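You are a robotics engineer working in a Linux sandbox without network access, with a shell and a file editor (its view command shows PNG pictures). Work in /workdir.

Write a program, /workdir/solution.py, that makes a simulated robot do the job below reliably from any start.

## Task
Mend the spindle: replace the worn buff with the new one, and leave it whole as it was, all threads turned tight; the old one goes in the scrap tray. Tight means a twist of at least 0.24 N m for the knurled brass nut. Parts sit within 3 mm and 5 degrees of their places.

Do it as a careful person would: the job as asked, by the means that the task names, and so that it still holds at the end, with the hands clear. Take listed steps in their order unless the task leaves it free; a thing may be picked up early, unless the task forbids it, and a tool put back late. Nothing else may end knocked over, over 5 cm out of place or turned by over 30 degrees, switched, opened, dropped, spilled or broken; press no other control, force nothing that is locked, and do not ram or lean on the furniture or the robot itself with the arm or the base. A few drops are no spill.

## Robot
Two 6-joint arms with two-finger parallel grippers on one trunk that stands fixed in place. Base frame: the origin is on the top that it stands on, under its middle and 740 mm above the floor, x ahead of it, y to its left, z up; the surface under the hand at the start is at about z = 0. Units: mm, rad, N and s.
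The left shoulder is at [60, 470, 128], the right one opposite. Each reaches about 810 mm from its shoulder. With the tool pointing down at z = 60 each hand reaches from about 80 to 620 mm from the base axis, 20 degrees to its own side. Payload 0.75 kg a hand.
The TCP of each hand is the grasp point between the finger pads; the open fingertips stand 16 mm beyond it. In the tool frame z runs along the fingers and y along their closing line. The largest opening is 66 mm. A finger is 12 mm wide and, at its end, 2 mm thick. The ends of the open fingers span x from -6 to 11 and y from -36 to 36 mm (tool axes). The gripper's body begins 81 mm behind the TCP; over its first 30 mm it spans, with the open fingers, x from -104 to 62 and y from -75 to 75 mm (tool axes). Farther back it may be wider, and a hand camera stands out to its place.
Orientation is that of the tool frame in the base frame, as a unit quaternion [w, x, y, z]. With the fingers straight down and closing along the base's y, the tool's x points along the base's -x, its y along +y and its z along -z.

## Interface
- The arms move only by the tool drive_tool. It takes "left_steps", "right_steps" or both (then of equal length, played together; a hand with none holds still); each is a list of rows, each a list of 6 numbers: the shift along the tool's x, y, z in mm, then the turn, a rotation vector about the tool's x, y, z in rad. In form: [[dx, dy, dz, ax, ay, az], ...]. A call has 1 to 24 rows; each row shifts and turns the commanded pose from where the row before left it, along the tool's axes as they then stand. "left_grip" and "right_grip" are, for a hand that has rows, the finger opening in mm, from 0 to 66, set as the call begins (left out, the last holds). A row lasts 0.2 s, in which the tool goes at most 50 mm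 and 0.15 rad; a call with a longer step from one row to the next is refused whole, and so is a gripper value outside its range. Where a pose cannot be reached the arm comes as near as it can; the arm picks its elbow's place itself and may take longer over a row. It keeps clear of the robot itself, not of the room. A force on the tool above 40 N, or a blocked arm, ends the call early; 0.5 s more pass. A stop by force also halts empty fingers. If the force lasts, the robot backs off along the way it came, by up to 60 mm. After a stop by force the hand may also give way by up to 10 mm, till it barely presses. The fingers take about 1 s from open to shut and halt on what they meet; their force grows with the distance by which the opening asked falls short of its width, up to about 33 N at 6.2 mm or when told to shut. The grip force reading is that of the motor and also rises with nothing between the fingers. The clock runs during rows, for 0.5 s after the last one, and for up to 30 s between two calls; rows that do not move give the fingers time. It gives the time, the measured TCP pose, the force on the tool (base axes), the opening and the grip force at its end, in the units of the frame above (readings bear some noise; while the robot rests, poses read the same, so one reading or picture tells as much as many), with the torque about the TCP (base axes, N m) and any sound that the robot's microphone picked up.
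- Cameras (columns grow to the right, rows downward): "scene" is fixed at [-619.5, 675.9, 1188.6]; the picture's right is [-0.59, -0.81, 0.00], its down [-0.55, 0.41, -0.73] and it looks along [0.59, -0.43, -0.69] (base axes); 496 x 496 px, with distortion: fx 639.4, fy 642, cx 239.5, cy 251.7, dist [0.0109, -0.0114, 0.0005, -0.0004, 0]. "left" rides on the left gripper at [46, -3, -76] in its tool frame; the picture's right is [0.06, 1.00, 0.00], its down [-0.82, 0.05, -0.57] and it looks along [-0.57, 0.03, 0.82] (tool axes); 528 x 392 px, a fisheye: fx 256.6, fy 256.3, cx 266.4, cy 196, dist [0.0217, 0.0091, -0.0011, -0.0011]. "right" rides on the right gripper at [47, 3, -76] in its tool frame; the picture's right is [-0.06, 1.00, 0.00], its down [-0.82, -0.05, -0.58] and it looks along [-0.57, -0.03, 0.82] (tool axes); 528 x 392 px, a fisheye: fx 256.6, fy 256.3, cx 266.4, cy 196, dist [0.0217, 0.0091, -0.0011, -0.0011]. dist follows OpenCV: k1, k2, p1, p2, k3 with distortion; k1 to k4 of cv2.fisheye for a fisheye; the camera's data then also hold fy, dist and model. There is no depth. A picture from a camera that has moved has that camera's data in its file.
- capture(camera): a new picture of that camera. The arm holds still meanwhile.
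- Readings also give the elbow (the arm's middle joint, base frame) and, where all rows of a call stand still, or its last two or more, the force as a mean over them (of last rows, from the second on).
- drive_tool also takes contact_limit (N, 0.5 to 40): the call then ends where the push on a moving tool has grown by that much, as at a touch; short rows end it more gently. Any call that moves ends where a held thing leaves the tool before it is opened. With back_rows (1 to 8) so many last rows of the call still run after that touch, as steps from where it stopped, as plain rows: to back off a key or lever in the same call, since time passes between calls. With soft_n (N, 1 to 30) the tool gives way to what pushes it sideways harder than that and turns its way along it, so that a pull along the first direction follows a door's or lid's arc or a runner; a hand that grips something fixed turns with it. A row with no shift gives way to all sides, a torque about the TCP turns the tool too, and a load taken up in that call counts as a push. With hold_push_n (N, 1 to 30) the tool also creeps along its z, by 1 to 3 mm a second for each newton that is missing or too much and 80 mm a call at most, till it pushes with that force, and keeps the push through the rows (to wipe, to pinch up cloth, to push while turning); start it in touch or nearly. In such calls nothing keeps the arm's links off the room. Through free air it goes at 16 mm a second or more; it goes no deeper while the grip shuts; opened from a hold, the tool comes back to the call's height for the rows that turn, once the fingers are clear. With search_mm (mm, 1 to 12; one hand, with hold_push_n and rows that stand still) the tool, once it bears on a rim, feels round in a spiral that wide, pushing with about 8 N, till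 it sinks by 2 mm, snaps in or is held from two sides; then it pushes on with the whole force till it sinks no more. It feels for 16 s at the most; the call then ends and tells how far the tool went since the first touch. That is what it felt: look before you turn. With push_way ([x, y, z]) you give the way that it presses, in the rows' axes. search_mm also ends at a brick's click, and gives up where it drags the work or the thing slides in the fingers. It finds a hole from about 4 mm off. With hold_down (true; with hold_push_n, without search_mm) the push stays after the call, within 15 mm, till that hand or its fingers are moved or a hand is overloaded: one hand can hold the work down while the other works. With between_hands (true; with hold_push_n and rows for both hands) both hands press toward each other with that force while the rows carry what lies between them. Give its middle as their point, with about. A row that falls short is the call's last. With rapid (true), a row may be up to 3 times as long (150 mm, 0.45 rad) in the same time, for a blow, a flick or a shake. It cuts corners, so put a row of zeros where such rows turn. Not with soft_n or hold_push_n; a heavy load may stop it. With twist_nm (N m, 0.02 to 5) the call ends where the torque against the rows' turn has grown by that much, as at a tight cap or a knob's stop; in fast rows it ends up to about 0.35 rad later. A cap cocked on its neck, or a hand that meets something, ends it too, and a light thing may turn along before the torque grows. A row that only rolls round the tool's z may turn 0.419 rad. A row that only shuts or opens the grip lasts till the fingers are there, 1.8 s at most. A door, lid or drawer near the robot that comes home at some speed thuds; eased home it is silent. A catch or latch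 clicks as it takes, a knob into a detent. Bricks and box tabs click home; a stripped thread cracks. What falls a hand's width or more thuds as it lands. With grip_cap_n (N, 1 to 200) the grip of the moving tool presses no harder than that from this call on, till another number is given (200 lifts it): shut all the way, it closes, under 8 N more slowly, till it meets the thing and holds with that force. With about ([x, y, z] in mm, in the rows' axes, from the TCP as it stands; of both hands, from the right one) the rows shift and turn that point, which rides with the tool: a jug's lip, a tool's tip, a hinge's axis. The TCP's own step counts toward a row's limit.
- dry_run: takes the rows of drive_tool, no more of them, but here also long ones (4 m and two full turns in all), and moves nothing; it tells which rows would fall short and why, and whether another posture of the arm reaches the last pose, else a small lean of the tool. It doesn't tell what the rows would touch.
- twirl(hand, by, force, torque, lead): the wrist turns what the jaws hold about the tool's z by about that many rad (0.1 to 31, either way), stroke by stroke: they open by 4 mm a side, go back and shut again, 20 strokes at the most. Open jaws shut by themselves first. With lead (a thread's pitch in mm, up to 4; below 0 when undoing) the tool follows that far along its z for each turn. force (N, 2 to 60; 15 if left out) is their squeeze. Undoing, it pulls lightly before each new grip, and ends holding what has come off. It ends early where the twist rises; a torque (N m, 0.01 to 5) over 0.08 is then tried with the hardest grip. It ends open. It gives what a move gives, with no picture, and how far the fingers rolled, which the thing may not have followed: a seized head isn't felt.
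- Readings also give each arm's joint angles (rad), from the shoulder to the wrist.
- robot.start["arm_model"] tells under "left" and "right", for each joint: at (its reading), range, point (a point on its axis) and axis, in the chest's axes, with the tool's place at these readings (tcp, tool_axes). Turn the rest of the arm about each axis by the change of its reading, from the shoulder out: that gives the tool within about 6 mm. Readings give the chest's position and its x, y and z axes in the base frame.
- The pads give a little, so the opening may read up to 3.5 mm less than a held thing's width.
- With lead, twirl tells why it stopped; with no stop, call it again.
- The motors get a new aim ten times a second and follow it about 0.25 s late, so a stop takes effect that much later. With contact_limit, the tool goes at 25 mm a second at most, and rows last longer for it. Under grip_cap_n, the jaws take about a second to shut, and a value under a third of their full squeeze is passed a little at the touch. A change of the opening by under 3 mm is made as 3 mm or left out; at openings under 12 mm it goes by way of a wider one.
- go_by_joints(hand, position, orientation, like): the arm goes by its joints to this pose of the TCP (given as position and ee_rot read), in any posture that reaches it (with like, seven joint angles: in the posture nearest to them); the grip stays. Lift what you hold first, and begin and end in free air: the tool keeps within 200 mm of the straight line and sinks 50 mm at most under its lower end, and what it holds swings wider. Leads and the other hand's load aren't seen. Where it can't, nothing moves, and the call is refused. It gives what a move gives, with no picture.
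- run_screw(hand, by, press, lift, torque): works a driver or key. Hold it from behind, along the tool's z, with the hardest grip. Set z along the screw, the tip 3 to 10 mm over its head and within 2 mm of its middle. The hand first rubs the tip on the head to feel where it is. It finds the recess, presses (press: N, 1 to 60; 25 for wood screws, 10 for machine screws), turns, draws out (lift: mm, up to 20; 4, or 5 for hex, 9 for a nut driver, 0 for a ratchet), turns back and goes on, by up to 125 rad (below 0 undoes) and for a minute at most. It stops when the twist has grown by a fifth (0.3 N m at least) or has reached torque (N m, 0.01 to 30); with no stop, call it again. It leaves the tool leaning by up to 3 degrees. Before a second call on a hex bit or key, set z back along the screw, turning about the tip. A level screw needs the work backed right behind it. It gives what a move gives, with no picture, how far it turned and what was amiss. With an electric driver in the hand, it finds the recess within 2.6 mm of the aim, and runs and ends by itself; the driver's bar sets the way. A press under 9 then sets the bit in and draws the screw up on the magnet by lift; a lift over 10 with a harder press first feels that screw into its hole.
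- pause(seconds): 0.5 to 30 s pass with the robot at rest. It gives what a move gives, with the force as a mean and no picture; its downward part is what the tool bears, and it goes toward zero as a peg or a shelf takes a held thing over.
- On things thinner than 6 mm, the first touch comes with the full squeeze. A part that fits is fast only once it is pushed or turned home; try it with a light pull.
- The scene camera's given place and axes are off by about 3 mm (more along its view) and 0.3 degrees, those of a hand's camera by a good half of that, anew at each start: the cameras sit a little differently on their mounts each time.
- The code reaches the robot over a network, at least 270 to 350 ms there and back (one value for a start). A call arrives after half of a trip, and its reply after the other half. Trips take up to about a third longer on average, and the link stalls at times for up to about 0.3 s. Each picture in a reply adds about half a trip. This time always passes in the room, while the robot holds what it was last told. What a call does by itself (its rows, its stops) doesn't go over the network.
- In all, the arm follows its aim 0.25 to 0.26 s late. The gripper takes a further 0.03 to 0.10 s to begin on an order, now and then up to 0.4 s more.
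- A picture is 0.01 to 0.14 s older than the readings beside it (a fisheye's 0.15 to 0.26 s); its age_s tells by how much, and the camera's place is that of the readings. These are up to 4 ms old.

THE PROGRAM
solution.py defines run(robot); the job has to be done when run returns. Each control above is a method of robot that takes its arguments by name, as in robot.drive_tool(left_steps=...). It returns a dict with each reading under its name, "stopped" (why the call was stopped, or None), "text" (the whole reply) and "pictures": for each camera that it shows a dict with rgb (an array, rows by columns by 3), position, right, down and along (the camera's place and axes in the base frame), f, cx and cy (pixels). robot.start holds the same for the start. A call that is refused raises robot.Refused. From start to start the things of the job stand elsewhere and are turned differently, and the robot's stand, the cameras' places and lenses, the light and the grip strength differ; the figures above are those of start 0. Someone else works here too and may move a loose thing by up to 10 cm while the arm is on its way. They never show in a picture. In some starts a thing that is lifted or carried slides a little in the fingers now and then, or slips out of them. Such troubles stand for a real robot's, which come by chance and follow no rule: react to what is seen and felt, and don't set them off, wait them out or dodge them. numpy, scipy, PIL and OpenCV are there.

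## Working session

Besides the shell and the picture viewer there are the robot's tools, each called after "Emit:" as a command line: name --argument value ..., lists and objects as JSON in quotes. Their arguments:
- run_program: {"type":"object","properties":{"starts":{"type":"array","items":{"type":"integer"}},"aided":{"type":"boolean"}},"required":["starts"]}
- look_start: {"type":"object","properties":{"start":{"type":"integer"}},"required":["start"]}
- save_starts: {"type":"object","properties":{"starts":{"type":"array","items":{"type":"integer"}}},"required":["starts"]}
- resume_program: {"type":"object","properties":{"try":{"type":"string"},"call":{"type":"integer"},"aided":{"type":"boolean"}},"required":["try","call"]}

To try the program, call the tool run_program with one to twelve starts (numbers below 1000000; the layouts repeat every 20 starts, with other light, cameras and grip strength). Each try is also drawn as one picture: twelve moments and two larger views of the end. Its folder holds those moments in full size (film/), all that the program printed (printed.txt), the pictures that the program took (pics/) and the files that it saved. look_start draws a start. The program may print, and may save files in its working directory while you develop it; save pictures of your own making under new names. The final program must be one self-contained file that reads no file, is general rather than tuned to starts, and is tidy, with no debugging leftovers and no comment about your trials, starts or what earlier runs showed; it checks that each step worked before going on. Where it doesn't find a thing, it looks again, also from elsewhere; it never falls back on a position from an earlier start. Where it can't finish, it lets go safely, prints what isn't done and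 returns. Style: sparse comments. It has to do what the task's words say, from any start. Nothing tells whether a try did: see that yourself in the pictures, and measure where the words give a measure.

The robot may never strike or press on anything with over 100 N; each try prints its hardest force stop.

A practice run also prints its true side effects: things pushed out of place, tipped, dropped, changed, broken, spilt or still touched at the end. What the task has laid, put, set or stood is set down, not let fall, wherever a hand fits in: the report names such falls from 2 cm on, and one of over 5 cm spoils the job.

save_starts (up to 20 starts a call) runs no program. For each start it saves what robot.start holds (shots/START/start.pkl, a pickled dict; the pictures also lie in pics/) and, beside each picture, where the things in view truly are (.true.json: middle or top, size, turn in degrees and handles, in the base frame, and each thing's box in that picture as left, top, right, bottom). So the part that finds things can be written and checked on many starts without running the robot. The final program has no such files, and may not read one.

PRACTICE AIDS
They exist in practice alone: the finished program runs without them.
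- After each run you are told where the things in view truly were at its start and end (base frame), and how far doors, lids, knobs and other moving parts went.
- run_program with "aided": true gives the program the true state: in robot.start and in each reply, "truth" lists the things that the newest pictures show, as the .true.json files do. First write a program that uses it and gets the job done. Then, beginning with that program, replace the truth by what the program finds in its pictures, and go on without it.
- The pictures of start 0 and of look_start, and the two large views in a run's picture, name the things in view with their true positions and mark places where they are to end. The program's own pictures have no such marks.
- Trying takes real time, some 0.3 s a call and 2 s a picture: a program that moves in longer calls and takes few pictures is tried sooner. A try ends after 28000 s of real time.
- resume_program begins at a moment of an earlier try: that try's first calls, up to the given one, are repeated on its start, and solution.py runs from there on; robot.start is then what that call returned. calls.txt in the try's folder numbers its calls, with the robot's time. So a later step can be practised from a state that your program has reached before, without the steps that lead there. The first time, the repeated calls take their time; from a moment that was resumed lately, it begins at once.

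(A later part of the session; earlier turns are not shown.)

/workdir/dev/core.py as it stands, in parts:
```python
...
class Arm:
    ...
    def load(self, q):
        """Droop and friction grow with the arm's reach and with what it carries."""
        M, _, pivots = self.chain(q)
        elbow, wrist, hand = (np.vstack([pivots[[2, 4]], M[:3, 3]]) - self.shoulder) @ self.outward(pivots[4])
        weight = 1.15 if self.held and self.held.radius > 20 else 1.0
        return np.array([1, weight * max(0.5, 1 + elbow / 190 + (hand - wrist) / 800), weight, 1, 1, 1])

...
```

```bash
cd /workdir && cat src/e_job.py
```

```text
# ---------------------------------------------------------------- the job

CARRY = SHAFT_TOP + 16
THREAD_LEAD, SWEEP = 1.5, 2.8
STROKE = THREAD_LEAD * SWEEP / np.pi
FEELERS = np.vstack([np.zeros((3, 3)), ring_of(1.2)[::4][[0, 3, 1, 4, 2, 5]], ring_of(2.4)[1::3]])


class Job:
    def __init__(self, robot):
        self.robot = robot
        self.arms = self.left, self.right = Arm(robot, "left"), Arm(robot, "right")
        self.stack, self.new = make_parts()
        self.nut, self.worn = self.stack[-1], self.stack[0]
        self.parts = self.stack + [self.new]
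        self.spindle = self.foot = self.tray = self.busy = self.first_place = None
        self.trained, self.steps = [], []

    def run(self):
        self.survey()
        near = min(self.arms, key=lambda arm: apart(arm.shoulder, self.foot))
        upper = self.stack[1:]
        self.use(self.left)
        self.within_reach(self.left, self.new)
        self.steps = [(near, part, Job.park) for part in upper[::-1]]
        self.steps += [(self.right, self.worn, Job.scrap), (self.left, self.new, Job.mount)]
        self.steps += [(near, part, Job.mount) for part in upper]
        self.finish()

    def finish(self):
        while self.steps:
            self.bring(*self.steps[0])
            self.steps.pop(0)
        self.use(None)

    def bring(self, arm, part, deliver):
        mark(self, part.name, deliver.__name__)  #dev
        self.use(arm)
        if arm.held is part:
            pass
        elif part is self.nut and part in self.stack:
            self.unscrew(arm)
        elif part in self.stack:
            self.draw_off(arm, part)
        else:
            self.within_reach(arm, part)
            self.pick(arm, part)
        mark(self, "held")  #dev
        deliver(self, arm, part)

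    # ------------------------------------------------------------ finding things

    def survey(self):
        """Look over the table with both hands, and find the spindle, the new buff and the tray."""
        for arm in self.arms:
            arm.sync()
            shots = []
            for heading in (75, 45, 15):
                arm.stand_by(heading)
                shots.append(arm.shoot())
            arm.calibrate([self.robot.start["pictures"][arm.side]] + [picture for picture, _ in shots])
            arm.views = [arm.develop(*shot) for shot in shots]
        bodies, sightings = spindle_bodies(self.stack), []
        for arm in self.arms:
            for view in map(arm.reckon_again, arm.views):
                fits = [fit_upright(view, bodies, place, 15) for place in scan(view, bodies, [250, 0, 0], 250)[:3]]
                fit = max(fits, key=lambda f: f.support * (f.count > 600), default=None)
                if fit and fit.support > 0.6 and fit.count > 600:
                    sightings.append((arm, view, fit))
                    break
        if not sightings:
            raise Trouble("the spindle was not found")
        self.foot = np.mean([apply(view.pose, fit.pose[:3, 3]) for _, view, fit in sightings], 0) * [1, 1, 0]
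        self.spindle = frame(p=self.foot)
        for arm, view, fit in sightings:
            arm.learn(self.spindle, fit, view.q)
        for view in map(self.left.reckon_again, self.left.views):
            if self.new.place is None:
                self.new.place = self.search(view, self.new, np.array([200, 200, 0]), 250)
        trays = [tray_middle(self.right.reckon_again(view)) for view in self.right.views]
        self.tray = next((tray for tray in trays if tray is not None), None)
        note("survey", self.foot, self.new.place, trays)  #dev
        if self.new.place is None or self.tray is None:
            raise Trouble("the new buff or the tray was not found")

    def sight(self, arm, view=None):
        """Find the spindle in a picture and learn from it. Gives its pose as the arm reckons from here, or None."""
        view, bodies = view or arm.look(), spindle_bodies(self.stack)
        M, J = arm.expect(self.spindle, arm.q)
        spread = 4 * J @ arm.doubt @ J.T + np.diag([1.5] * 3 + [0.006] * 3) ** 2
        for reach in (0, 8, 30):
            fit = Fit(view, bodies, best_aim(view, bodies, M, reach) if reach else M, spread, M)
            if fit.support > 0.68 or reach == 8 and fit.support > 0.55:
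                break
        note("sight", "%.2f/%d" % (fit.support, fit.count), view.pose[:3, :3] @ (apply(fit.pose, UP * 170) - apply(M, UP * 170)), "q45", arm.q[3:5], reach)  #dev
        snap("s", view, bodies, fit.pose)  #dev
        if fit.support < 0.5 or fit.count < 40:
            return None
        if abs(arm.q[4]) > 0.25:
            arm.learn(self.spindle, fit, arm.q)
        return view.pose @ fit.pose

    def confirm(self, view, part, place, doubt=10.0):
        """Where the part stands on the table, if it does so about at place; else None."""
        fit = fit_upright(view, [(part.shape, frame())], place, doubt)
        M = view.pose @ fit.pose
        seen, uv = view.sees(apply(M, ring_of(part.radius + 22)))
        wood = view.lookup(bare_wood(view), uv)[seen].sum() / max(seen.sum(), 8)
        note("confirm", part.name, "%.2f/%d wood %.2f" % (fit.support, fit.count, wood), M[:3, 3] - place, "z %.1f tilt %.1f" % (M[2, 3], lean(M[:3, 2])))  #dev
        snap("t", view, [(part.shape, frame())], fit.pose)  #dev
        if fit.support < 0.6 or fit.count < 3 * part.radius or wood < 0.4 or lean(M[:3, 2]) > 8:
            return None
        return M[:3, 3]

    def search(self, view, part, around, reach):
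        others = [p.place for p in self.parts if p is not part and p.place is not None] + [self.foot]
        places = [p for p in scan(view, [(part.shape, frame())], around, reach) if apart(others, p).min() > 35]
        return next((p for p in (self.confirm(view, part, place) for place in places[:6]) if p is not None), None)

    def spot(self, arm, part):
        """Look for a part on the table from close by."""
        view, bodies = arm.look(), [(part.shape, frame())]
        place = self.confirm(view, part, part.place, 5)
        if place is None:
            aimed = view.pose @ best_aim(view, bodies, inv(view.pose) @ frame(p=part.place), 30)
            place = self.confirm(view, part, aimed[:3, 3], 8)
        if place is not None:
            part.place = place
        return place is not None

    def check_hold(self, arm, part):
        """Measure how the part sits in the fingers. Gives the picture, with the part as a thing in the way."""
        view = arm.look()
        fit = fit_held(view, part, arm.mount, arm.hold, min(1, (arm.gap + 3) / part.width) if part.soft else 1)
        T = arm.mount @ fit.pose
        note("held", part.name, "%.2f/%d" % (fit.support, fit.count), T[:3, 3] - arm.hold.point, np.degrees(np.cross(arm.hold.axis, T[:3, 2])), "gap", arm.gap)  #dev
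        snap("h", view, [(part.shape, frame())], fit.pose)  #dev
        if fit.support > 0.5:
            arm.hold = arm.hold.but(point=T[:3, 3], axis=T[:3, 2])
        view.screens.append((part.shape, inv(arm.mount) @ along(arm.hold.axis, arm.hold.point)))
        return view

    def free_spot(self, arm, part):
        """A place on bare table where the arm can set the part down and take it up again."""
        bare = np.zeros(TABLE.shape[:2], bool)
        for view in map(arm.reckon_again, arm.views):
            seen, uv = view.sees(TABLE)
            bare |= seen & view.lookup(bare_wood(view), uv)
        bare = cv2.morphologyEx(bare.astype(np.uint8), cv2.MORPH_CLOSE, np.ones((3, 3), np.uint8)) > 0
        low = bare.copy()
        for middle, radius in ((self.foot, 110), (self.tray, 135), (arm.shoulder, 200), (self.first_place, 75)):
            low |= apart(TABLE, middle) < radius
        clear, open_air = (5 * cv2.distanceTransform(m.astype(np.uint8), cv2.DIST_L2, 5) for m in (bare, low))
        out = unit((TABLE - arm.shoulder) * [1, 1, 0])
        room = [clear - max(part.radius + 20, 55), apart(TABLE, arm.shoulder) - NEAREST[part.pitch] - 30]
        for back in (-40, 0, 60, 120, 180, 240):
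            under = TABLE - back * out
            i, j = np.moveaxis(np.round((under - TABLE[0, 0]) / 5).astype(int)[..., :2], -1, 0)
            room.append(open_air[i.clip(0, len(TABLE) - 1), j.clip(0, TABLE.shape[1] - 1)] - (65 if back < 150 else 40))
            room.append(apart(under, self.foot) - (140 if back >= 0 else 115))
        for other in self.parts:
            if other is not part and other.place is not None:
                room.append(apart(TABLE, other.place) - max(part.radius + other.radius + 20, max(part.radius, other.radius) + 60))
        merit = 4 * np.minimum(np.min(room, 0), 15) - apart(TABLE, self.foot) / 4 - apart(TABLE, arm.shoulder) / 20
        merit[np.min(room, 0) < -10] = -np.inf
        for k in np.argsort(-merit, axis=None)[:np.isfinite(merit).sum():3]:
            spot = TABLE.reshape(-1, 3)[k]
            if arm.solve(Hold.on(part), spot + UP * (CARRY + 12)) is not None:
                note("spot", spot, "room %.0f" % np.min(room, 0).ravel()[k])  #dev
                return spot
        raise Trouble(f"there is no room on the table for the {part.name}")

    # ------------------------------------------------------------ getting about

    def use(self, arm):
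        """Send the other arm out of the way. An arm's first use begins with a few looks at the spindle."""
        if self.busy not in (None, arm):
            self.rise(self.busy)
            self.busy.stand_by()
        self.busy = arm
        if arm and arm not in self.trained:
            self.trained.append(arm)
            for back, z, pitch in ((120, 280, 10), (90, 135, 35), (50, 215, 20)):
                target = self.foot - back * arm.outward(self.foot) + UP * z
                holds = [Hold.pitched(p) for p in range(pitch, 60, 8)]
                arm.move(target, hold=next((h for h in holds if arm.solve(h, target + UP * 15) is not None), holds[-1]))
                arm.views.append(arm.look())
                self.sight(arm, arm.views[-1])

    def rise(self, arm):
        for _ in range(3):
            if arm.where()[2] < CARRY - 5:
                arm.move(np.r_[arm.where()[:2], CARRY])

    def travel(self, arm, target, hold=None):
        """Go to target: straight if it is near by, else up, across and down."""
        if arm.adrift:
            arm.sync()
        hold, here = hold or arm.hold, arm.where()
        if apart(here, target) > 60 or hold.axis @ arm.hold.axis < 0.98:
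            self.rise(arm)
            arm.move(np.r_[target[:2], max(target[2], CARRY)], target, hold=hold)
        else:
            arm.move(np.r_[target[:2], max(target[2], here[2])], target, hold=hold)

    # ------------------------------------------------------------ on the table

    def within_reach(self, arm, part):
        """A part that lies too near the shoulder for its grip is moved outward with a steeper one."""
        far = apart(part.place, arm.shoulder)
        self.first_place = self.new.place if self.new.place is not None else self.first_place
        if far < NEAREST[part.pitch]:
            self.pick(arm, part, 20 if far > NEAREST[20] else 0)
            self.park(arm, part)

    def pick(self, arm, part, pitch=None):
        for _ in range(4):
            self.travel(arm, part.place + UP * 45, Hold.on(part, pitch))
            arm.grip(part.opening)
            if not self.spot(arm, part):
                raise Trouble(f"the {part.name} is not where it was")
            arm.move(part.place + UP * 18, pace=12)
            if not self.spot(arm, part):
                continue
            arm.move(part.place, pace=8)
            arm.settle(part.place, 1.5, 1.0, 2)
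            state(arm, part.place, "at")  #dev
            if arm.take_hold(part):
                part.place = None
                arm.move(arm.where() + UP * 25, pace=8)
                self.check_hold(arm, part)
                return
            arm.let_go(part.opening)
        raise Trouble(f"the {part.name} could not be gripped")

    def lower(self, arm, target):
        """Go down till the held part is at target or rests. Gives how far above target it stopped."""
        for depth in (0, 1.5, 3):
            arm.move(target - UP * depth, pace=5, learn=False)
            state(arm, target, "lowered")  #dev
            if arm.where()[2] < target[2] + 1.5:
                break
        return arm.where()[2] - target[2]

    def set_down(self, arm, part, spot, hold=None):
        self.travel(arm, spot + UP * 15, hold)
        self.check_hold(arm, part)
        if self.lower(arm, spot) > 9:
            raise Trouble(f"something is in the way of the {part.name}")
        part.place = arm.where()
        arm.let_go(part.opening)
        arm.move(arm.where() + UP * 45, pace=12)

    def park(self, arm, part):
        self.set_down(arm, part, self.free_spot(arm, part))
        if not self.spot(arm, part):
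            raise Trouble(f"the {part.name} does not stand where it was put")

    def scrap(self, arm, part):
        far = apart(self.tray, arm.shoulder)
        swing = 0.0 if far > NEAREST[42] else 0.6 if far > 215 else 1.5
        self.set_down(arm, part, self.tray + UP * TRAY_FLOOR, Hold(arm.hold.point, arm.hold.axis, swing))
        self.spot(arm, part)

    # ------------------------------------------------------------ on the shaft

    def draw_off(self, arm, part):
        self.travel(arm, self.foot + UP * (CARRY - 3), Hold.on(part))
        arm.grip(part.opening)
        self.sight(arm)
        arm.move(self.foot + UP * (part.seat + 18), pace=15)
        for _ in range(3):
            seen = self.sight(arm)
            seat = apply(self.spindle if seen is None else seen, UP * part.seat)
            arm.move(seat, pace=8)
            arm.settle(seat, 1.5, 1.0, 2)
            state(arm, seat, "at")  #dev
            if arm.take_hold(part):
                break
            arm.let_go(part.opening)
            arm.move(seat + UP * 18, pace=8)
        else:
            raise Trouble(f"the {part.name} could not be gripped")
        self.stack.pop()
        arm.move(seat + UP * 18, self.foot + UP * max(SHAFT_TOP - 10, part.seat + 18), self.foot + UP * CARRY, pace=8, learn=False)
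        state(arm, self.foot, "lifted")  #dev
        self.rise(arm)
        self.check_hold(arm, part)
        if arm.where()[2] < SHAFT_TOP + 6:
            raise Trouble(f"the {part.name} does not come off")

    def sight_tip(self, arm, part, side):
        """Look past the held part at the shaft's tip. Gives the posture and the tip's place in the camera."""
        aside = np.cross(UP, arm.outward(self.foot)) * side * (part.radius + 16)
        self.travel(arm, self.foot + aside + UP * CARRY)
        view = self.check_hold(arm, part)
        seen = self.sight(arm, view)
        if seen is None:
            return []
        C = inv(view.pose)
        fit = Fit(view, TIP, C @ seen, spread_in(C, (0.7, 0.7, 0.05), [0.0003] * 3), widths=(2, 1.5, 1.2))
        tip = apply(fit.pose if fit.support > 0.6 else C @ seen, UP * SHAFT_TOP)
        note("tip", "%.2f" % fit.support, apply(view.pose, tip) - apply(seen, UP * SHAFT_TOP), apply(arm.pose() @ arm.mount, tip) - self.foot)  #dev
        snap("p", view, TIP, fit.pose)  #dev
        return [(arm.q, tip)]

    def find_shaft(self, arm, part):
        """Bring the bore over the shaft and down onto it; after a miss, look again and try close by."""
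        side = 1 if np.cross(arm.outward(self.foot), arm.where() - self.foot)[2] > 0 else -1
        sightings = []
        for k, aside in enumerate(FEELERS):
            sightings += self.sight_tip(arm, part, side * (-1) ** k)
            tips = [apply(arm.pose(q) @ arm.mount, tip) for q, tip in sightings] or [self.foot + UP * SHAFT_TOP]
            tip = np.mean(tips, 0)
            arm.move(tip + aside + UP * 11, pace=12)
            arm.poise(tip + aside - UP, 6)
            state(arm, tip, "hover")  #dev
            depth = tip[2] - arm.dip(tip[2] - 3.5)
            state(arm, tip, "  dip")  #dev
            if 0.3 < depth < 2.5:
                depth = tip[2] - arm.dip(tip[2] - 5.5)
                state(arm, tip, "  dip")  #dev
            if depth >= 2.5:
                return tip
            arm.dip(tip[2] + 8)
        raise Trouble(f"the {part.name} does not go onto the shaft")

    def mount(self, arm, part):
        if part is self.nut:
            return self.screw_on(arm)
        tip = self.find_shaft(arm, part)
        seat = tip + UP * (part.seat - SHAFT_TOP)
        if self.lower(arm, seat) > 5:
            raise Trouble(f"the {part.name} does not go down to its seat")
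        arm.let_go(part.opening)
        self.stack.append(part)
        arm.hold = Hold.on(part)
        arm.move(arm.where() + UP * 20, self.foot + UP * CARRY, pace=12)
        if self.sight(arm) is None:
            raise Trouble(f"the {part.name} does not sit as it should")

    # ------------------------------------------------------------ the nut

    def regrip_nut(self, arm, roll, z):
        """Open, wind the wrist to roll and centre the fingers on the nut, whose underside is about at z."""
        nut, arm.held = self.nut, None
        arm.roll(roll - arm.wound(), nut.opening - 6)
        arm.hold = Hold.on(nut).but(roll=arm.q[5])
        view, bodies = arm.look(), [(nut.shape, frame())]
        C = inv(view.pose)
        fits = [Fit(view, bodies, C @ frame(p=self.foot + UP * (z + dz)), spread_in(C, (0.7, 0.7, 3), [0.01] * 3),
                    widths=(2, 1.5, 1.2, 1.2)) for dz in (0, -2, 2)]
        fit = max(fits, key=lambda f: f.support)
        place = apply(view.pose, fit.pose[:3, 3]) if fit.support > 0.5 else self.foot + UP * z
        note("nut", "%.2f" % fit.support, place - self.foot, "hand", arm.where() - place, "exp %.1f" % z)  #dev
        snap("n", view, bodies, fit.pose)  #dev
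        arm.settle(place, 1.2, 1.2, 2)
        return place[2]

    def unscrew(self, arm):
        nut = self.nut
        self.travel(arm, self.foot + UP * (CARRY - 3), Hold.on(nut))
        arm.grip(nut.opening - 6)
        self.sight(arm)
        arm.move(self.foot + UP * nut.seat, pace=8)
        z = nut.seat
        for _ in range(14):
            z = self.regrip_nut(arm, SWEEP, z) + STROKE
            arm.roll(-2 * SWEEP, 0)
            state(arm, self.foot, "stroke")  #dev
            if z > nut.seat + 6:
                if arm.slide(7) > 2 and arm.slide(7) > 2:
                    break
                state(arm, self.foot, "  pulled")  #dev
                arm.send([arm.rest()])
        else:
            raise Trouble("the nut does not come off")
        arm.held = self.stack.pop()
        arm.slide(CARRY - arm.where()[2])
        arm.roll(-arm.wound())
        arm.hold = Hold.on(nut)
        self.check_hold(arm, nut)

    def screw_on(self, arm):
        raise Trouble("not yet")


def run(robot):
    Job(robot).run()
```

```bash
cd /workdir && cat dev/build.py dev/exp.py dev/rec.py dev/freeze.py dev/rp.py dev/mont.py; ls runs; cat solution.py | head -30
```

```text
import glob,sys,re,os
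code=''.join(open(f).read() for f in sorted(glob.glob('/workdir/src/*.py')))
open('/workdir/dev/core.py','w').write(code+'\nfrom rec import note, snap, state, mark\n')
if 'final' in sys.argv:
    open('/workdir/solution.py','w').write(''.join(l for l in code.splitlines(True) if not l.rstrip().endswith('#dev')))
else:
    a=sys.argv[1:]
    if a and not os.path.exists(f'/workdir/runs/{a[0]}/state_{a[1]}.pkl'): os.system(f'python3 /workdir/dev/freeze.py {a[0]} {a[1]}')
    open('/workdir/solution.py','w').write(f'''import sys; sys.path.insert(0,'/workdir/dev')
import rec
def run(robot):
    rec.guarded(robot,{a[0] if a else None!r},{int(a[1]) if a else 0},{a[2] if a[2:] else None!r})
''')
from core import *
from rec import note, state, snap, mark
def fresh(a):
    a.lag=np.array([DROOP+FRICTION,DROOP-FRICTION])
def lift1(j):
    a=j.left; p=j.parts[3]; fresh(a); s=j.foot+UP*p.seat
    state(a,s,'open')
    a.grip(0,grip_cap_n=10); state(a,s,'cap10'); note(a.reply['left_gripper_force'])
    j.check_hold(a,p)
    for k in range(8):
        a.slide(4,4); state(a,s,'up')
    j.check_hold(a,p)
def reshape(j):
    st,new=make_parts()
    for p,q in zip(j.parts,st+[new]):
        for k in ('shape','radius','width','height','opening','tips','pitch','soft'): setattr(p,k,getattr(q,k))
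def steps(a,s,zs,tag='up'):
    for z in zs:
        q=a.solve(a.hold,s+UP*z,a.q); way=np.sign(a.solve(a.hold,s+UP*(z+(1 if zs[-1]>zs[0] else -1)),q)-q)*[0,1,1,0,1,0]
        ok=a.send([a.rest(q)+way*a.load(q)*(a.lag[0]-a.lag[1])/2]); state(a,s,tag+' %d'%z)
        if not ok: break
def lift2(j):
    reshape(j); a=j.left; p=j.parts[3]; fresh(a); s=j.foot+UP*p.seat
    a.grip(0,grip_cap_n=10); state(a,s,'cap10'); note(a.reply['left_gripper_force'])
    j.check_hold(a,p)
    steps(a,s,range(3,72,4))
    j.check_hold(a,p)
def squash(j,a,p):
    v=a.look(); C=inv(a.mount); M=C@along(a.hold.axis,a.hold.point); R=[]
    for sy in np.arange(.86,1.001,.01):
        b=[(p.shape,np.diag([1,sy,1,1.]))]
        f=Fit(v,b,best_aim(v,b,M,10),spread_in(C,(3,1,3),(.03,.12,.03)),widths=(4,3,2,1.5,1.2)); R.append((f.support,sy,f,b))
    R.sort(key=lambda r:-r[0]); f=R[0][2]; T=a.mount@f.pose
    note('squash',[np.round(r[:2],2) for r in R[:4]],T[:3,3]-a.hold.point,np.degrees(np.cross(a.hold.axis,T[:3,2])),'gap',a.gap,'gf',a.reply[a.side+'_gripper_force'])
def lift3(j):
    reshape(j); a=j.left; p=j.parts[3]; fresh(a); s=j.foot+UP*p.seat
    a.grip(0,grip_cap_n=2); state(a,s,'cap2'); squash(j,a,p)
    a.grip(0); state(a,s,'cap2'); squash(j,a,p)
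    steps(a,s,range(3,72,6))
    squash(j,a,p)
    for c in (1.5,3,4,5,2):
        a.grip(0,grip_cap_n=c); note('cap',c); squash(j,a,p)
def ins(j,a,p,offs):
    o=a.outward(j.foot); t=np.cross(UP,o)
    for k,(x,y) in enumerate(offs):
        a.move(j.foot+UP*(SHAFT_TOP+8),pace=8)
        if k%3==0: j.sight(a,j.check_hold(a,p))
        a.poise(j.foot+o*x+t*y+UP*(SHAFT_TOP-1),5)
        state(a,j.foot,'hover %s %s'%(x,y))
        for z in (173,170,167):
            a.dip(z); state(a,j.foot,'  dip %d'%z)
        a.dip(180)
def ins1(j):
    reshape(j); a=j.left; p=j.parts[3]; a.held=p; j.stack=j.stack[:3]
    ins(j,a,p,[(0,0),(0,0),(.7,0),(0,.7),(-1.2,0),(0,-1.2),(2,0)])
import rec
def tn():
    t=[t for t in rec.REC.truth if 'nut' in t['name']]
    return {k:t[0][k] for k in t[0] if k not in ('name','size','box')} if t else None
def nut1(j):
    a=j.left; nut=j.nut; fresh(a)
    tip=j.find_shaft(a,nut)
    a.dip(tip[2]-6); state(a,tip,'pressed')
    a.roll(SWEEP); state(a,j.foot,'half turn')
    z=172
    for k in range(9):
        z=j.regrip_nut(a,-SWEEP,z); note(tn()); 
        a.grip(0,grip_cap_n=8)
        if k<2: a.send([a.rest(a.dipped(a.where()[2]-3))])
        ok=a.roll(2*SWEEP,twist_nm=.2); state(a,j.foot,'stroke %d'%k); z-=STROKE
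        if not ok or z<161: break
    j.regrip_nut(a,-1,max(z,162)); note(tn())
def nut2(j):
    a=j.left
    a.grip(0,grip_cap_n=200); state(a,j.foot,'grip'); note(a.reply['left_gripper_force'])
    for sgn,n in ((-1,14),(1,30)):
      for k in range(n):
        a.roll(sgn*.02); m=a.reply['left_moment'][2]; q=a.q[5]; txt=''
        if k%2: a.shoot(); txt=tn()['yaw']
        note(k,'Mz',m,'q6 %.3f'%q,'lag %.3f'%offset(a.command,a.chain(a.q)[0])[5],'gap',a.gap,txt)
def nut3(j):
    a=j.left
    for sgn,n in ((1,40),(-1,16)):
      for k in range(n):
        a.roll(sgn*.04); m=a.reply['left_moment'][2]; q=a.q[5]; txt=''
        if k%2: a.shoot(); txt=tn()['yaw']
        note(k,'Mz',m,'q6 %.3f'%q,'gap',a.gap,txt)
"""dev-only recorder: wraps the robot, logs calls, saves fit overlays and states"""
import pickle, numpy as np, cv2, os, time, shutil, io
np.set_printoptions(suppress=True,precision=2,linewidth=220)
class Rec:
    def __init__(s,robot,replay=None,first=0):
        s.old=[]; s.first=first
        s._r=robot; s.start=robot.start
        if replay:
            s.start,old=pickle.load(open(f'/workdir/runs/{replay[0]}/calls.pkl','rb')); s.old=old[:replay[1]-first]
        s.Refused=robot.Refused; s.calls=[]; s.f=open('trace.txt','w'); s.truth=s.start.get('truth'); s.clock=0
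        global REC; REC=s
    def count(s): return s.first+len(s.calls)
    def __getattr__(s,name):
        def f(**k):
            try:
                if len(s.calls)<len(s.old):
                    n,_,r=s.old[len(s.calls)]
                    assert n==name,('replay differs',len(s.calls),n,name)
                    if isinstance(r,str): raise s.Refused(r)
                else: r=getattr(s._r,name)(**k)
            except s.Refused as e:
                s.calls.append((name,k,e)); log('REFUSED',name,e); raise
            s.calls.append((name,k,r))
            if r.get('truth') and name=='capture':
                s.truth=r['truth']
                with open('truth.txt','a') as g: print(s.count(),'; '.join('%s %s t%s'%(t['name'].split()[-1] if 'worn' not in t['name'] else 'worn',[int(c) for c in t['centre']],t['tilt']) for t in s.truth if 'centre' in t),file=g)
            s.clock=r.get('clock',s.clock)
            extra=[l for l in r['text'].split('\n') if not l.startswith(('left_','right_','chest','clock','taken','stops so far','left joints allow','right joints allow','stopped in'))]
            if r.get('stopped') or extra: log('  #',name,str(r.get('stopped'))[:90],str(extra)[:250])
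            return r
        return f
    def save(s):
        s.f.flush(); pickle.dump((s.start,[(n,k,r if isinstance(r,dict) else str(r)) for n,k,r in s.calls]),open('calls.pkl','wb'))
REC=None; JOB=None
def log(*a):
    print(f'[{REC.count()} {REC.clock:.0f}s]',*a,file=REC.f); REC.f.flush()
def overlay(view,bodies,M,sc=2,crop=True,col=None):
    P,uv,n=view.outline(M,bodies)
    im=cv2.resize(view.rgb[...,::-1],None,fx=sc,fy=sc,interpolation=cv2.INTER_CUBIC)
    if len(uv):
        miss,c=view.nearest_edges(uv,n,1.2)
        for p,ok in zip(uv,(np.abs(miss)<.9)&(c>4)):
            cv2.circle(im,tuple(int(v) for v in np.round((p+.5)*sc-.5)),1,(0,255,0) if ok else (255,0,255),-1)
        if crop:
            lo=np.maximum((uv.min(0)-25)*sc,0).astype(int); hi=((uv.max(0)+25)*sc).astype(int); im=im[lo[1]:hi[1],lo[0]:hi[0]]
    return im
def shot(tag,view,bodies,M,**k):
    os.makedirs('ov',exist_ok=True); cv2.imwrite(f'ov/{REC.count():04d}_{tag}.jpg',overlay(view,bodies,M,**k))
note=log
def snap(tag,view,bodies,M):
    if len(REC.calls)>=len(REC.old): shot(tag,view,bodies,M)
def state(a,s,tag=''):
    import core
    r=a.reply; k=a.side; M=a.pose(); o=a.outward(a.where()); B=np.array([o,np.cross(core.UP,o),core.UP])
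    log(tag,B@(a.where()-s),'tilt',np.degrees(B@M[:3,:3]@a.hold.axis)[:2].round(1),'gap',r[k+'_finger_gap'],'F',(B@r.get(k+'_mean force',r[k+'_wrist_force'])).round(0),'M',B@r[k+'_moment'],'q6 %.2f'%a.q[5])
class P(pickle.Pickler):
    def persistent_id(s,o):
        return 'robot' if isinstance(o,Rec) else None
    def reducer_override(s,o):
        if type(o).__name__=='View':
            return object.__new__,(type(o),),{k:v for k,v in vars(o).items() if k not in ('tones','ridges','hues')}
        return NotImplemented
def freeze(job,path):
    with open(path,'wb') as f: P(f).dump(job)
def thaw(run,n,robot):
    class U(pickle.Unpickler):
        def persistent_load(s,i): return robot
    return U(open(f'/workdir/runs/{run}/state_{n}.pkl','rb')).load()
def mark(job,*a):
    log('==',*a)
    if len(REC.calls)>=len(REC.old): freeze(job,f'state_{REC.count()}.pkl')
def entry(job,fn,d='/workdir/dev'):
    if fn:
        g={}; exec(compile(open(d+'/exp.py').read(),'exp.py','exec'),g); g[fn](job)
    else: job.finish()
def guarded(robot,base,n,fn):
    import traceback, core
    for f in ('core.py','exp.py'): shutil.copy('/workdir/dev/'+f,f)
    open('plan.txt','w').write(repr((base,n,fn)))
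    robot=Rec(robot,None,n)
    try:
        if base: job=thaw(base,n,robot); entry(job,fn)
        else: core.run(robot)
        log('END')
        if base: freeze(job,f'state_{robot.count()}.pkl')
    except Exception as e:
        log('FAILED',repr(e),[(f.name,f.lineno) for f in traceback.extract_tb(e.__traceback__)][1:]); print('FAILED',repr(e))
        try: robot.capture(camera='scene')
        except Exception: pass
    finally: robot.save()
# freeze.py RUN N : replay with the run's own code, pickle the job's state after call N
import sys,os; run,n=sys.argv[1],int(sys.argv[2])
sys.path[:0]=[f'/workdir/runs/{run}','/workdir/dev']
import core, rec, pickle
from rp import Stop
sys.path.insert(0,f'/workdir/runs/{run}')
os.makedirs('/tmp/w',exist_ok=True); os.chdir('/tmp/w')
class R:
    start=None
    class Refused(Exception): pass
    def __getattr__(s,k): raise Stop()
plan=open(f'/workdir/runs/{run}/plan.txt').read() if os.path.exists(f'/workdir/runs/{run}/plan.txt') else '(None,0,None)'
base,n0,fn=eval(plan)
r=rec.Rec(R(),(run,n),n0)
try:
    if base:
        j=rec.thaw(base,n0,r); rec.JOB=j; rec.entry(j,fn,f'/workdir/runs/{run}')
    else: j=core.Job(r); j.run()
except Stop: pass
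except Exception as e: print('ended',repr(e))
rec.freeze(j,f'/workdir/runs/{run}/state_{n}.pkl'); print('frozen at',r.count(),core.__file__)
"""replay a recorded run offline up to call N, keeping the Job"""
import sys,os,pickle; sys.path.insert(0,'/workdir/dev')
import core, rec; from core import *
class Stop(Exception): pass
def replay(name,n=10**6,hook=None):
    os.makedirs('/tmp/w',exist_ok=True); os.chdir('/tmp/w')
    class R:
        start=None
        class Refused(Exception): pass
        def __getattr__(s,k): raise Stop()
    r=rec.Rec(R(),(name,n)); j=Job(r)
    if hook: hook(j)
    try: j.run()
    except (Stop,Trouble,AssertionError) as e: print('ended',repr(e),len(r.calls))
    return j,r
import cv2, numpy as np, sys
def montage(ims, cols, labels=None):
    h=max(i.shape[0] for i in ims); w=max(i.shape[1] for i in ims)
    rows=(len(ims)+cols-1)//cols
    M=np.zeros((rows*h,cols*w,3),np.uint8)
    for k,i in enumerate(ims):
        r,c=divmod(k,cols); M[r*h:r*h+i.shape[0],c*w:c*w+i.shape[1]]=i
        if labels: cv2.putText(M,str(labels[k]),(c*w+4,r*h+16),0,0.55,(0,255,255),2)
    return M
002_start0
003_start0
004_start1
004_start12
004_start17
004_start3
005_start12
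005_start17
006_start3
007_start3
008_start1
009_start3
010_start1
010_start10
010_start15
010_start17
010_start18
010_start19
010_start2
010_start5
010_start6
010_start7
010_start8
010_start9
011_start4
012_start17
012_start3
012_start6
013_start3
014_start3
015_start3
016_start3
017_start17
017_start3
017_start6
018_start3
019_start3
020_start3
import sys; sys.path.insert(0,'/workdir/dev')
import rec
def run(robot):
    rec.guarded(robot,'019_start3',193,'nut3')
```

View /workdir/start0/pics/000_scene.png

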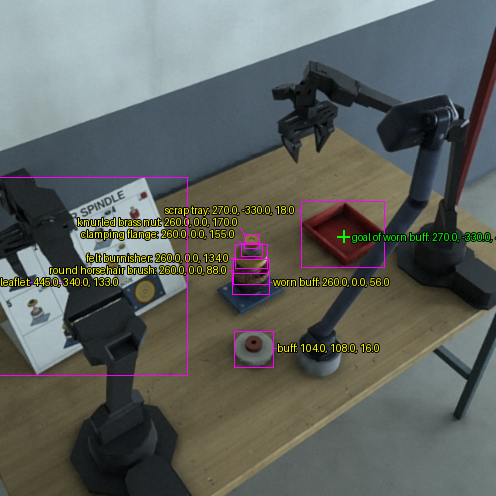

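```bash
cd /workdir && cat runs/018_start3/plan.txt; echo; grep -v "poise" runs/018_start3/trace.txt | cut -c1-230 | tail -42; python3 - <<'E'
import pickle,numpy as np
s,c=pickle.load(open('/workdir/runs/018_start3/calls.pkl','rb'))
for i,(n,k,r) in enumerate(c):
    if isinstance(r,dict) and r.get('stopped'):
        print(i,n,{a:(b if not a.endswith('steps') else (len(b),b[-1])) for a,b in k.items()}); print(r['text'])
        for n2,k2,r2 in c[i-1:i+4]:
            print(n2,{a:(b if not a.endswith('steps') else (len(b),np.round(np.sum(b,0),3))) for a,b in k2.items()},r2.get('left_position'),r2.get('left_joint angles'))
E
```

```text
('017_start3', 77, 'nut1')
[79 173s] held nut 0.99/84 [ 0.49 -0.08  1.07] [0.18 3.37 0.04] gap 32.8
[79 173s] sight 0.86/696 [ 0.28 -0.07  0.16] q45 [0.02 1.59] 0
[79 173s] tip 0.92 [-0.06 -0.48  0.  ] [  0.05  -0.51 176.14]
[83 182s] hover [-0.22  0.25  4.32] tilt [-0.7 -0.4] gap 32.8 F [ 2. -0. -1.] M [0.02 0.02 0.03] q6 0.00
[84 184s]   dip [-0.43 -0.34 -1.98] tilt [ 0.4 -0.2] gap 32.8 F [-2. -1. -1.] M [ 0.02 -0.01  0.05] q6 0.00
[85 186s]   dip [-0.23 -0.14 -3.9 ] tilt [ 0.7 -0.2] gap 32.8 F [0. 1. 3.] M [-0.1   0.   -0.06] q6 0.00
[86 188s] pressed [-0.17 -0.19 -3.9 ] tilt [ 0.8 -0.2] gap 32.8 F [0. 1. 1.] M [-0.19 -0.04 -0.02] q6 0.00
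[87 191s] half turn [  0.53  -0.21 171.83] tilt [-5.6 -3. ] gap 32.8 F [ 3.  0. -0.] M [-0.33 -0.14  0.06] q6 -2.78
[89 195s] nut 0.88 [ -0.42   0.03 171.61] hand [1.13 0.52 0.96] exp 172.0
[90 197s] {'centre': [260.0, 100.0, 180.0], 'yaw': -19.0, 'tilt': 0, 'foot_top_z': [172.0, 188.0]}
[93 205s] stroke 0 [  1.32   0.42 170.71] tilt [-0.3 -0.2] gap 33.0 F [ 0. -1. -0.] M [0.01 0.02 0.07] q6 -2.79
[95 209s] nut 0.91 [ -0.12   0.55 169.94] hand [-0.2  -0.25  0.75] exp 170.3
[95 209s] {'centre': [260.0, 100.0, 178.0], 'yaw': 26.0, 'tilt': 0, 'foot_top_z': [170.0, 186.0]}
[98 217s] stroke 1 [  1.34   0.33 170.19] tilt [-0.1 -0. ] gap 33.0 F [-1.  0.  1.] M [-0.06  0.08  0.07] q6 -2.80
[100 221s] nut 0.85 [ -0.14  -0.01 168.4 ] hand [ 0.74 -1.2   1.79] exp 168.6
[101 224s] {'centre': [260.0, 100.0, 177.0], 'yaw': 71.0, 'tilt': 0, 'foot_top_z': [169.0, 185.0]}
[103 230s] stroke 2 [  0.22  -0.15 168.31] tilt [-0.2 -0.3] gap 33.0 F [-0. -1. -0.] M [0.02 0.   0.07] q6 -2.81
[105 234s] nut 0.90 [ -0.06  -0.1  166.74] hand [-0.69 -0.33  1.76] exp 167.1
[106 236s] {'centre': [260.0, 100.0, 175.0], 'yaw': 115.0, 'tilt': 0, 'foot_top_z': [167.0, 183.0]}
[108 242s] stroke 3 [  0.27  -0.13 165.59] tilt [ 0.1 -0.2] gap 33.0 F [2. 1. 0.] M [0.08 0.04 0.06] q6 -2.81
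[110 246s] nut 0.90 [  0.2    0.4  165.29] hand [-0.38 -0.44  0.81] exp 165.4
[110 246s] {'centre': [260.0, 100.0, 173.0], 'yaw': 160.0, 'tilt': 0, 'foot_top_z': [165.0, 181.0]}
[112 253s] stroke 4 [  1.07   0.06 165.79] tilt [-0.1 -0.2] gap 33.0 F [1. 0. 0.] M [0.01 0.   0.07] q6 -2.79
[114 257s] nut 0.90 [ -0.14  -0.2  163.55] hand [0.29 0.03 2.66] exp 163.9
[115 260s] {'centre': [260.0, 100.0, 172.0], 'yaw': -154.0, 'tilt': 0, 'foot_top_z': [164.0, 180.0]}
[117 266s] stroke 5 [  0.87   0.07 163.8 ] tilt [-0.2 -0.3] gap 33.0 F [ 1.  1. -0.] M [0.06 0.04 0.06] q6 -2.81
[119 270s] nut 0.94 [ -0.25  -0.06 162.29] hand [-0.07 -0.1   1.49] exp 162.2
[120 272s] {'centre': [260.0, 100.0, 170.0], 'yaw': -110.0, 'tilt': 0, 'foot_top_z': [162.0, 178.0]}
[122 278s]   # drive_tool stopped in row 10 (left hand): the torque grew by the amount asked; the commanded pose is  []
[122 278s] stroke 6 [ -4.37   2.1  161.6 ] tilt [ 1.3 -0.4] gap 34.3 F [-6. -0. -1.] M [-0.01 -0.04 -0.05] q6 -0.57
[124 280s] nut 0.90 [  0.    -0.33 161.84] hand [ 0.53  3.27 -0.15] exp 162.0
[126 284s] {'centre': [260.0, 100.0, 170.0], 'yaw': 131.0, 'tilt': 0, 'foot_top_z': [162.0, 178.0]}
[126 284s] END
44 drive_tool {'left_steps': (14, [0, 0, 0, 0, 0, 0.39999999999999997]), 'twist_nm': 0.2}
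clock: 277.8
left_position: [258.5, 104.5, 180.5]
left_ee_rot: [-0.015, 0.727, 0.686, -0.008]
left_wrist_force: [-2.8, 5.6, -1.2]
left_moment: [-0.04, -0.01, -0.05]
left_finger_gap: 34.3
left_gripper_force: 4.1
left_joint angles: [1.061, 0.215, 0.0, 1.449, 0.023, 1.503, -0.569]
left_elbow: [119.9, 363.1, 408.0]
right_position: [291.8, -408.3, 329.5]
right_ee_rot: [0.003, -0.129, 0.992, 0.001]
right_wrist_force: [-0.8, 0.0, 0.7]
right_moment: [0.01, 0.01, 0.01]
right_finger_gap: 66.0
right_gripper_force: 0.0
right_joint angles: [0.258, -0.342, 0.0, 1.578, 0.002, 1.901, 0.0]
right_elbow: [16.9, -481.0, 431.0]
left joints allow a turn about the tool's z of: [2.443, -3.491]
chest position: [0.1, 0.0, 128.2]
chest axes: [[1.0, 0.0, 0.0], [0.0, 1.0, 0.0], [0.0, 0.0, 1.0]]
stopped in row 10 (left hand): the torque grew by the amount asked; the commanded pose is now the measured one
drive_tool {'left_steps': (1, array([0., 0., 0., 0., 0., 0.])), 'grip_cap_n': 8, 'left_grip': 0.0} [258.2, 99.9, 180.8] [1.066, 0.215, 0.0, 1.449, 0.028, 1.484, 2.78]
drive_tool {'left_steps': (14, array([0. , 0. , 0. , 0. , 0. , 5.6])), 'twist_nm': 0.2} [258.5, 104.5, 180.5] [1.061, 0.215, 0.0, 1.449, 0.023, 1.503, -0.569]
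drive_tool {'left_steps': (5, array([ 0.   ,  0.   ,  0.   ,  0.   ,  0.   , -1.569])), 'left_grip': 52.0} [259.2, 102.9, 180.6] [1.061, 0.215, 0.0, 1.45, 0.024, 1.494, 0.998]
capture {'camera': 'left'} None None
drive_tool {'left_steps': (5, array([-6.4900e-01, -5.0840e+00, -1.0962e+01,  4.6000e-02, -2.4000e-02,
        6.0000e-03]))} [258.5, 98.6, 189.4] [1.066, 0.194, 0.0, 1.449, 0.028, 1.471, 1.007]
```

```bash
cd /workdir && grep -n "==" runs/017_start17/trace.txt | cut -c1-80 | tr '\n' ';'; echo; awk '/== worn/,0' runs/017_start17/trace.txt | grep -v poise | cut -c1-170 | head -48; grep -l dry_run dev/*.py runs/*/*.txt | head; python3 - <<'E'
import pickle,glob
for f in sorted(glob.glob('/workdir/runs/*/calls.pkl')):
    try: s,c=pickle.load(open(f,'rb'))
    except Exception as e: continue
    d=[(k,r) for n,k,r in c if n=='dry_run']
    if d:
        print(f,len(d)); seen=set()
        for k,r in d:
            t=r['text'] if isinstance(r,dict) else r
            if t[:25] not in seen and len(seen)<4: seen.add(t[:25]); print('  ',repr(t[:300]), list(r.keys()) if isinstance(r,dict) else '')
E
```

```text
20:[43 85s] == nut park;43:[97 209s] == held;48:[104 223s] == flange park;54:[114 241s] == held;59:[121 254s] == burnisher park;65:[133 277s] == held;70:[140 290s] == spacer park;76:[151 312s] == held;81:[158 326s] == brush park;87:[169 349s] == held;92:[176 363s] == worn buff scrap;98:[186 387s] == held;103:[195 404s] == new buff mount;108:[207 430s] == held;122:[223 466s] == brush mount;
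[176 363s] == worn buff scrap
[180 372s] sight 0.88/128 [ 0.13 -0.38  0.46] q45 [0.01 0.61] 0
[182 376s] sight 0.80/495 [ 0.19 -0.38  0.24] q45 [0.01 0.19] 0
[183 379s] at [-1.35  0.36 -0.42] tilt [ 0.3 -0.1] gap 62.2 F [-0. -0. -1.] M [ 0.02  0.08 -0.01] q6 -0.05
[185 387s] lifted [ -0.56  -0.04 183.93] tilt [ 0.6 -0.1] gap 37.2 F [ 0.  0. -1.] M [0.01 0.08 0.07] q6 -0.05
[186 387s] held worn buff 0.71/262 [-0.44 -0.31  0.03] [ 0.4  -0.45 -0.36] gap 37.2
[186 387s] == held
[190 396s] held worn buff 0.75/262 [-0.15  0.04  0.1 ] [-0.12 -0.11  0.1 ] gap 37.2
[191 399s] lowered [4.65 1.53 0.11] tilt [-1.1 -0. ] gap 37.2 F [-3.  1.  9.] M [-0.26  0.15 -0.14] q6 -0.03
[195 404s] confirm worn buff 0.89/242 wood 0.00 [ 0.22 -0.95  0.36] z 4.5 tilt 0.3
[195 404s] confirm worn buff 0.89/242 wood 0.00 [ 0.01 -0.21  0.38] z 4.5 tilt 0.3
[195 404s] == new buff mount
[201 421s] confirm new buff 0.75/270 wood 0.75 [ 0.67 -1.81 -1.05] z 0.1 tilt 0.2
[203 424s] confirm new buff 0.71/305 wood 0.61 [0.46 0.17 0.04] z 0.2 tilt 0.1
[204 426s] at [-0.52 -0.66 -0.4 ] tilt [0.  0.1] gap 61.6 F [-2.  0.  0.] M [-0.03 -0.08  0.04] q6 0.10
[207 430s] held new buff 0.65/269 [-0.38  0.28 -0.4 ] [ 0.07  0.2  -0.06] gap 38.8
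[207 430s] == held
[210 437s] held new buff 0.68/269 [-0.02 -0.04  0.08] [-0.02  0.04  0.02] gap 38.8
[210 437s] sight 0.77/205 [-0.83 -0.32  1.34] q45 [0.   0.73] 0
[210 437s] tip 0.82 [0.39 0.09 0.  ] [  0.03   0.31 176.99]
[214 446s] hover [-0.16 -0.44  2.52] tilt [-0.4  0.3] gap 38.2 F [ 2.  1. -0.] M [ 0.02 -0.02  0.  ] q6 0.11
[215 448s]   dip [-0.4  -0.29 -2.43] tilt [0.2 0.4] gap 38.2 F [ 2.  0. -3.] M [ 0.06 -0.12  0.01] q6 0.11
[216 451s]   dip [-0.04 -0.29 -3.46] tilt [0.3 0.6] gap 38.2 F [ 4.  1. -0.] M [-0.02 -0.01  0.03] q6 0.11
[218 458s] sunk [-0.01 -0.28  7.05] tilt [-0.   0.3] gap 37.8 F [-0.  1. -2.] M [ 0.06 -0.12  0.03] q6 0.09
[219 460s] lowered [-0.04  0.04 -0.94] tilt [-0.   0.2] gap 37.8 F [-9.  0.  4.] M [-0.2  -0.11 -0.07] q6 0.10
[223 466s] sight 0.75/142 [ 1.2  -0.36  0.53] q45 [0.01 0.74] 0
[223 466s] == brush mount
[228 480s] confirm brush 0.03/428 wood 0.83 [-1.24  0.28 -0.33] z -1.6 tilt 0.3
[228 480s] confirm brush 0.14/441 wood 0.89 [ 0.31  0.78 -0.37] z 8.4 tilt 0.2
[228 480s] FAILED Trouble('the brush is not where it was') [('run', 1257), ('run', 896), ('finish', 900), ('bring', 915), ('pick', 1088)]
runs/002_start0/calls.txt
runs/011_start4/calls.txt
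```

```bash
cd /workdir && ls runs/011_start4 runs/002_start0; grep -m3 dry_run runs/011_start4/calls.txt | cut -c1-300; for f in runs/011_start4/*.txt runs/002_start0/*.txt; do echo $f; grep -i -m4 "short\|posture" $f | cut -c1-330; done; cat dev/t13.py; python3 - <<'E'
import pickle,glob
for f in ['017_start17','017_start3','017_start6','012_start3']:
    s,c=pickle.load(open(f'/workdir/runs/{f}/calls.pkl','rb'))
    out=[]
    for n,k,r in c:
        for side in ('left','right'):
            if isinstance(r,dict) and side+'_grip' in k and len(k.get(side+'_steps',[]))==1:
                out.append((k[side+'_grip'],r[side+'_finger_gap'],r[side+'_gripper_force']))
    print(f,[o for o in out if o[0]<40])
E
```

```text
runs/002_start0:
calls.txt
film
film.png
log.pkl
pics
printed.txt
solution.py

runs/011_start4:
calls.txt
dry.txt
film
film.png
pics
printed.txt
solution.py
3 4.9 s dry_run
4 5.3 s dry_run
5 5.6 s dry_run
runs/011_start4/calls.txt
runs/011_start4/dry.txt
42 0 200 [ 0.79 -0.66  3.08  0.   -0.01 -0.  ] "left hand would fall short: row 18, 19 (row 18: the arm would meet the robot's body; short by 19.0 mm and 0.0 rad; no clear posture reaches the last pose from here; it does with the tool turned by [0.367, 0.367, 0.0] rad about the base axes)"
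42 0 220 [ 0.79 -0.51  3.02  0.   -0.1  -0.  ] "left hand would fall short: row 18, 19 (row 18: the arm would meet the robot's body; short by 17.0 mm and 0.0 rad; no clear posture reaches the last pose from here; it does with the tool turned by [0.035, 0.227, -0.122] rad about the base axes)"
42 0.6 160 [ 1.82 -0.47  3.   -0.97  0.95  2.36] "left hand would fall short: row 16, 17, 18, 19 (row 16: the arm would meet the robot's body; short by 7.0 mm and 0.0 rad; no clear posture reaches the last pose from here)"
42 0.6 180 [ 1.65 -0.4   2.96 -1.08  0.85  2.32] "left hand would fall short: row 17, 18, 19 (row 17: the arm would meet the robot's body; short by 5.0 mm and 0.0 rad; no clear posture reaches the last pose from here)"
runs/011_start4/printed.txt
runs/002_start0/calls.txt
runs/002_start0/printed.txt
{'stopped': None, 'text': "left hand would fall short: row 2 (row 2: the arm can't take that pose from this posture; short by 849.0 mm and 0.0 rad; no clear posture reaches the last pose from here)", 'left hand would fall short': "row 2 (row 2: the arm can't take that pose from this posture; short by 849.0 mm and 0.0 rad; no cle
# offline: survey + parking plan on the recorded lookouts
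import sys,os,glob; sys.path.insert(0,'/workdir/dev')
import core, rec; from core import *
from mont import montage
os.makedirs('/tmp/w',exist_ok=True); ds=sorted(glob.glob('/workdir/runs/010_*')); os.chdir('/tmp/w'); ims=[]
for d in ds:
    class R:
        start=None
        class Refused(Exception): pass
    r=rec.Rec(R,(os.path.basename(d),99)); j=Job(r); j.survey(); j.first_place=j.new.place
    tr={t['name']:np.array(t['centre']) for t in r.start['truth'] if 'centre' in t}; e=j.foot-tr['clamping flange']
    near=min(j.arms,key=lambda a:apart(a.shoulder,j.foot))
    msg='%s %s foot %.0f buff %.0f tray %.0f'%(d[18:],near.side,apart(e,0*e),apart(j.new.place-e,tr['buff']),apart(j.tray-e,tr['scrap tray']))
    try:
        if apart(j.new.place,j.left.shoulder)<250: j.new.place=j.free_spot(j.left,j.new); msg+=' relay'
        for p in j.stack[:0:-1]: p.place=j.free_spot(near,p)
    except Trouble as t: msg+=' '+str(t)
    print(msg,[l.split()[-1] for l in open('trace.txt') if 'spot' in l])
    v=near.reckon_again(near.views[0]); im=np.zeros(TABLE.shape[:2]+(3,),np.uint8)
    for v in near.views[::-1]:
        seen,uv=near.reckon_again(v).sees(TABLE); w=seen&(v.lookup(bare_wood(v),uv)|(im.sum(2)==0)); im[w]=v.lookup(v.rgb,uv)[w][:,::-1]
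    im=cv2.resize(im,None,fx=2,fy=2)
    for p in j.parts:
        if p.place is not None: cv2.circle(im,(int((p.place[1]+600)*.4),int((p.place[0]+100)*.4)),int(p.radius*.4),(0,255,0) if p is not j.new else (255,255,0),2)
    ims.append(im)
cv2.imwrite('/workdir/view/a.png',montage(ims,4,[d[18:] for d in ds]))
017_start17 [(0.0, 38.8, 32.9), (0.0, 28.2, 33.1), (35.2, 35.8, 4.9), (0.0, 25.6, 32.9), (0.0, 37.6, 32.8), (0.0, 37.2, 32.6), (0.0, 38.8, 33.1)]
017_start3 [(0.0, 36.5, 33.3), (0.0, 27.9, 32.8), (35.2, 36.1, 2.7), (0.0, 25.5, 33.4), (0.0, 36.1, 32.6), (0.0, 36.3, 33.2)]
017_start6 [(0.0, 27.2, 33.0), (35.2, 36.0, 3.4), (0.0, 25.5, 32.9), (0.0, 36.4, 32.8), (0.0, 36.4, 32.6)]
012_start3 [(0.0, 36.7, 33.2), (0.0, 27.3, 32.7), (0.0, 33.7, 33.1)]
```

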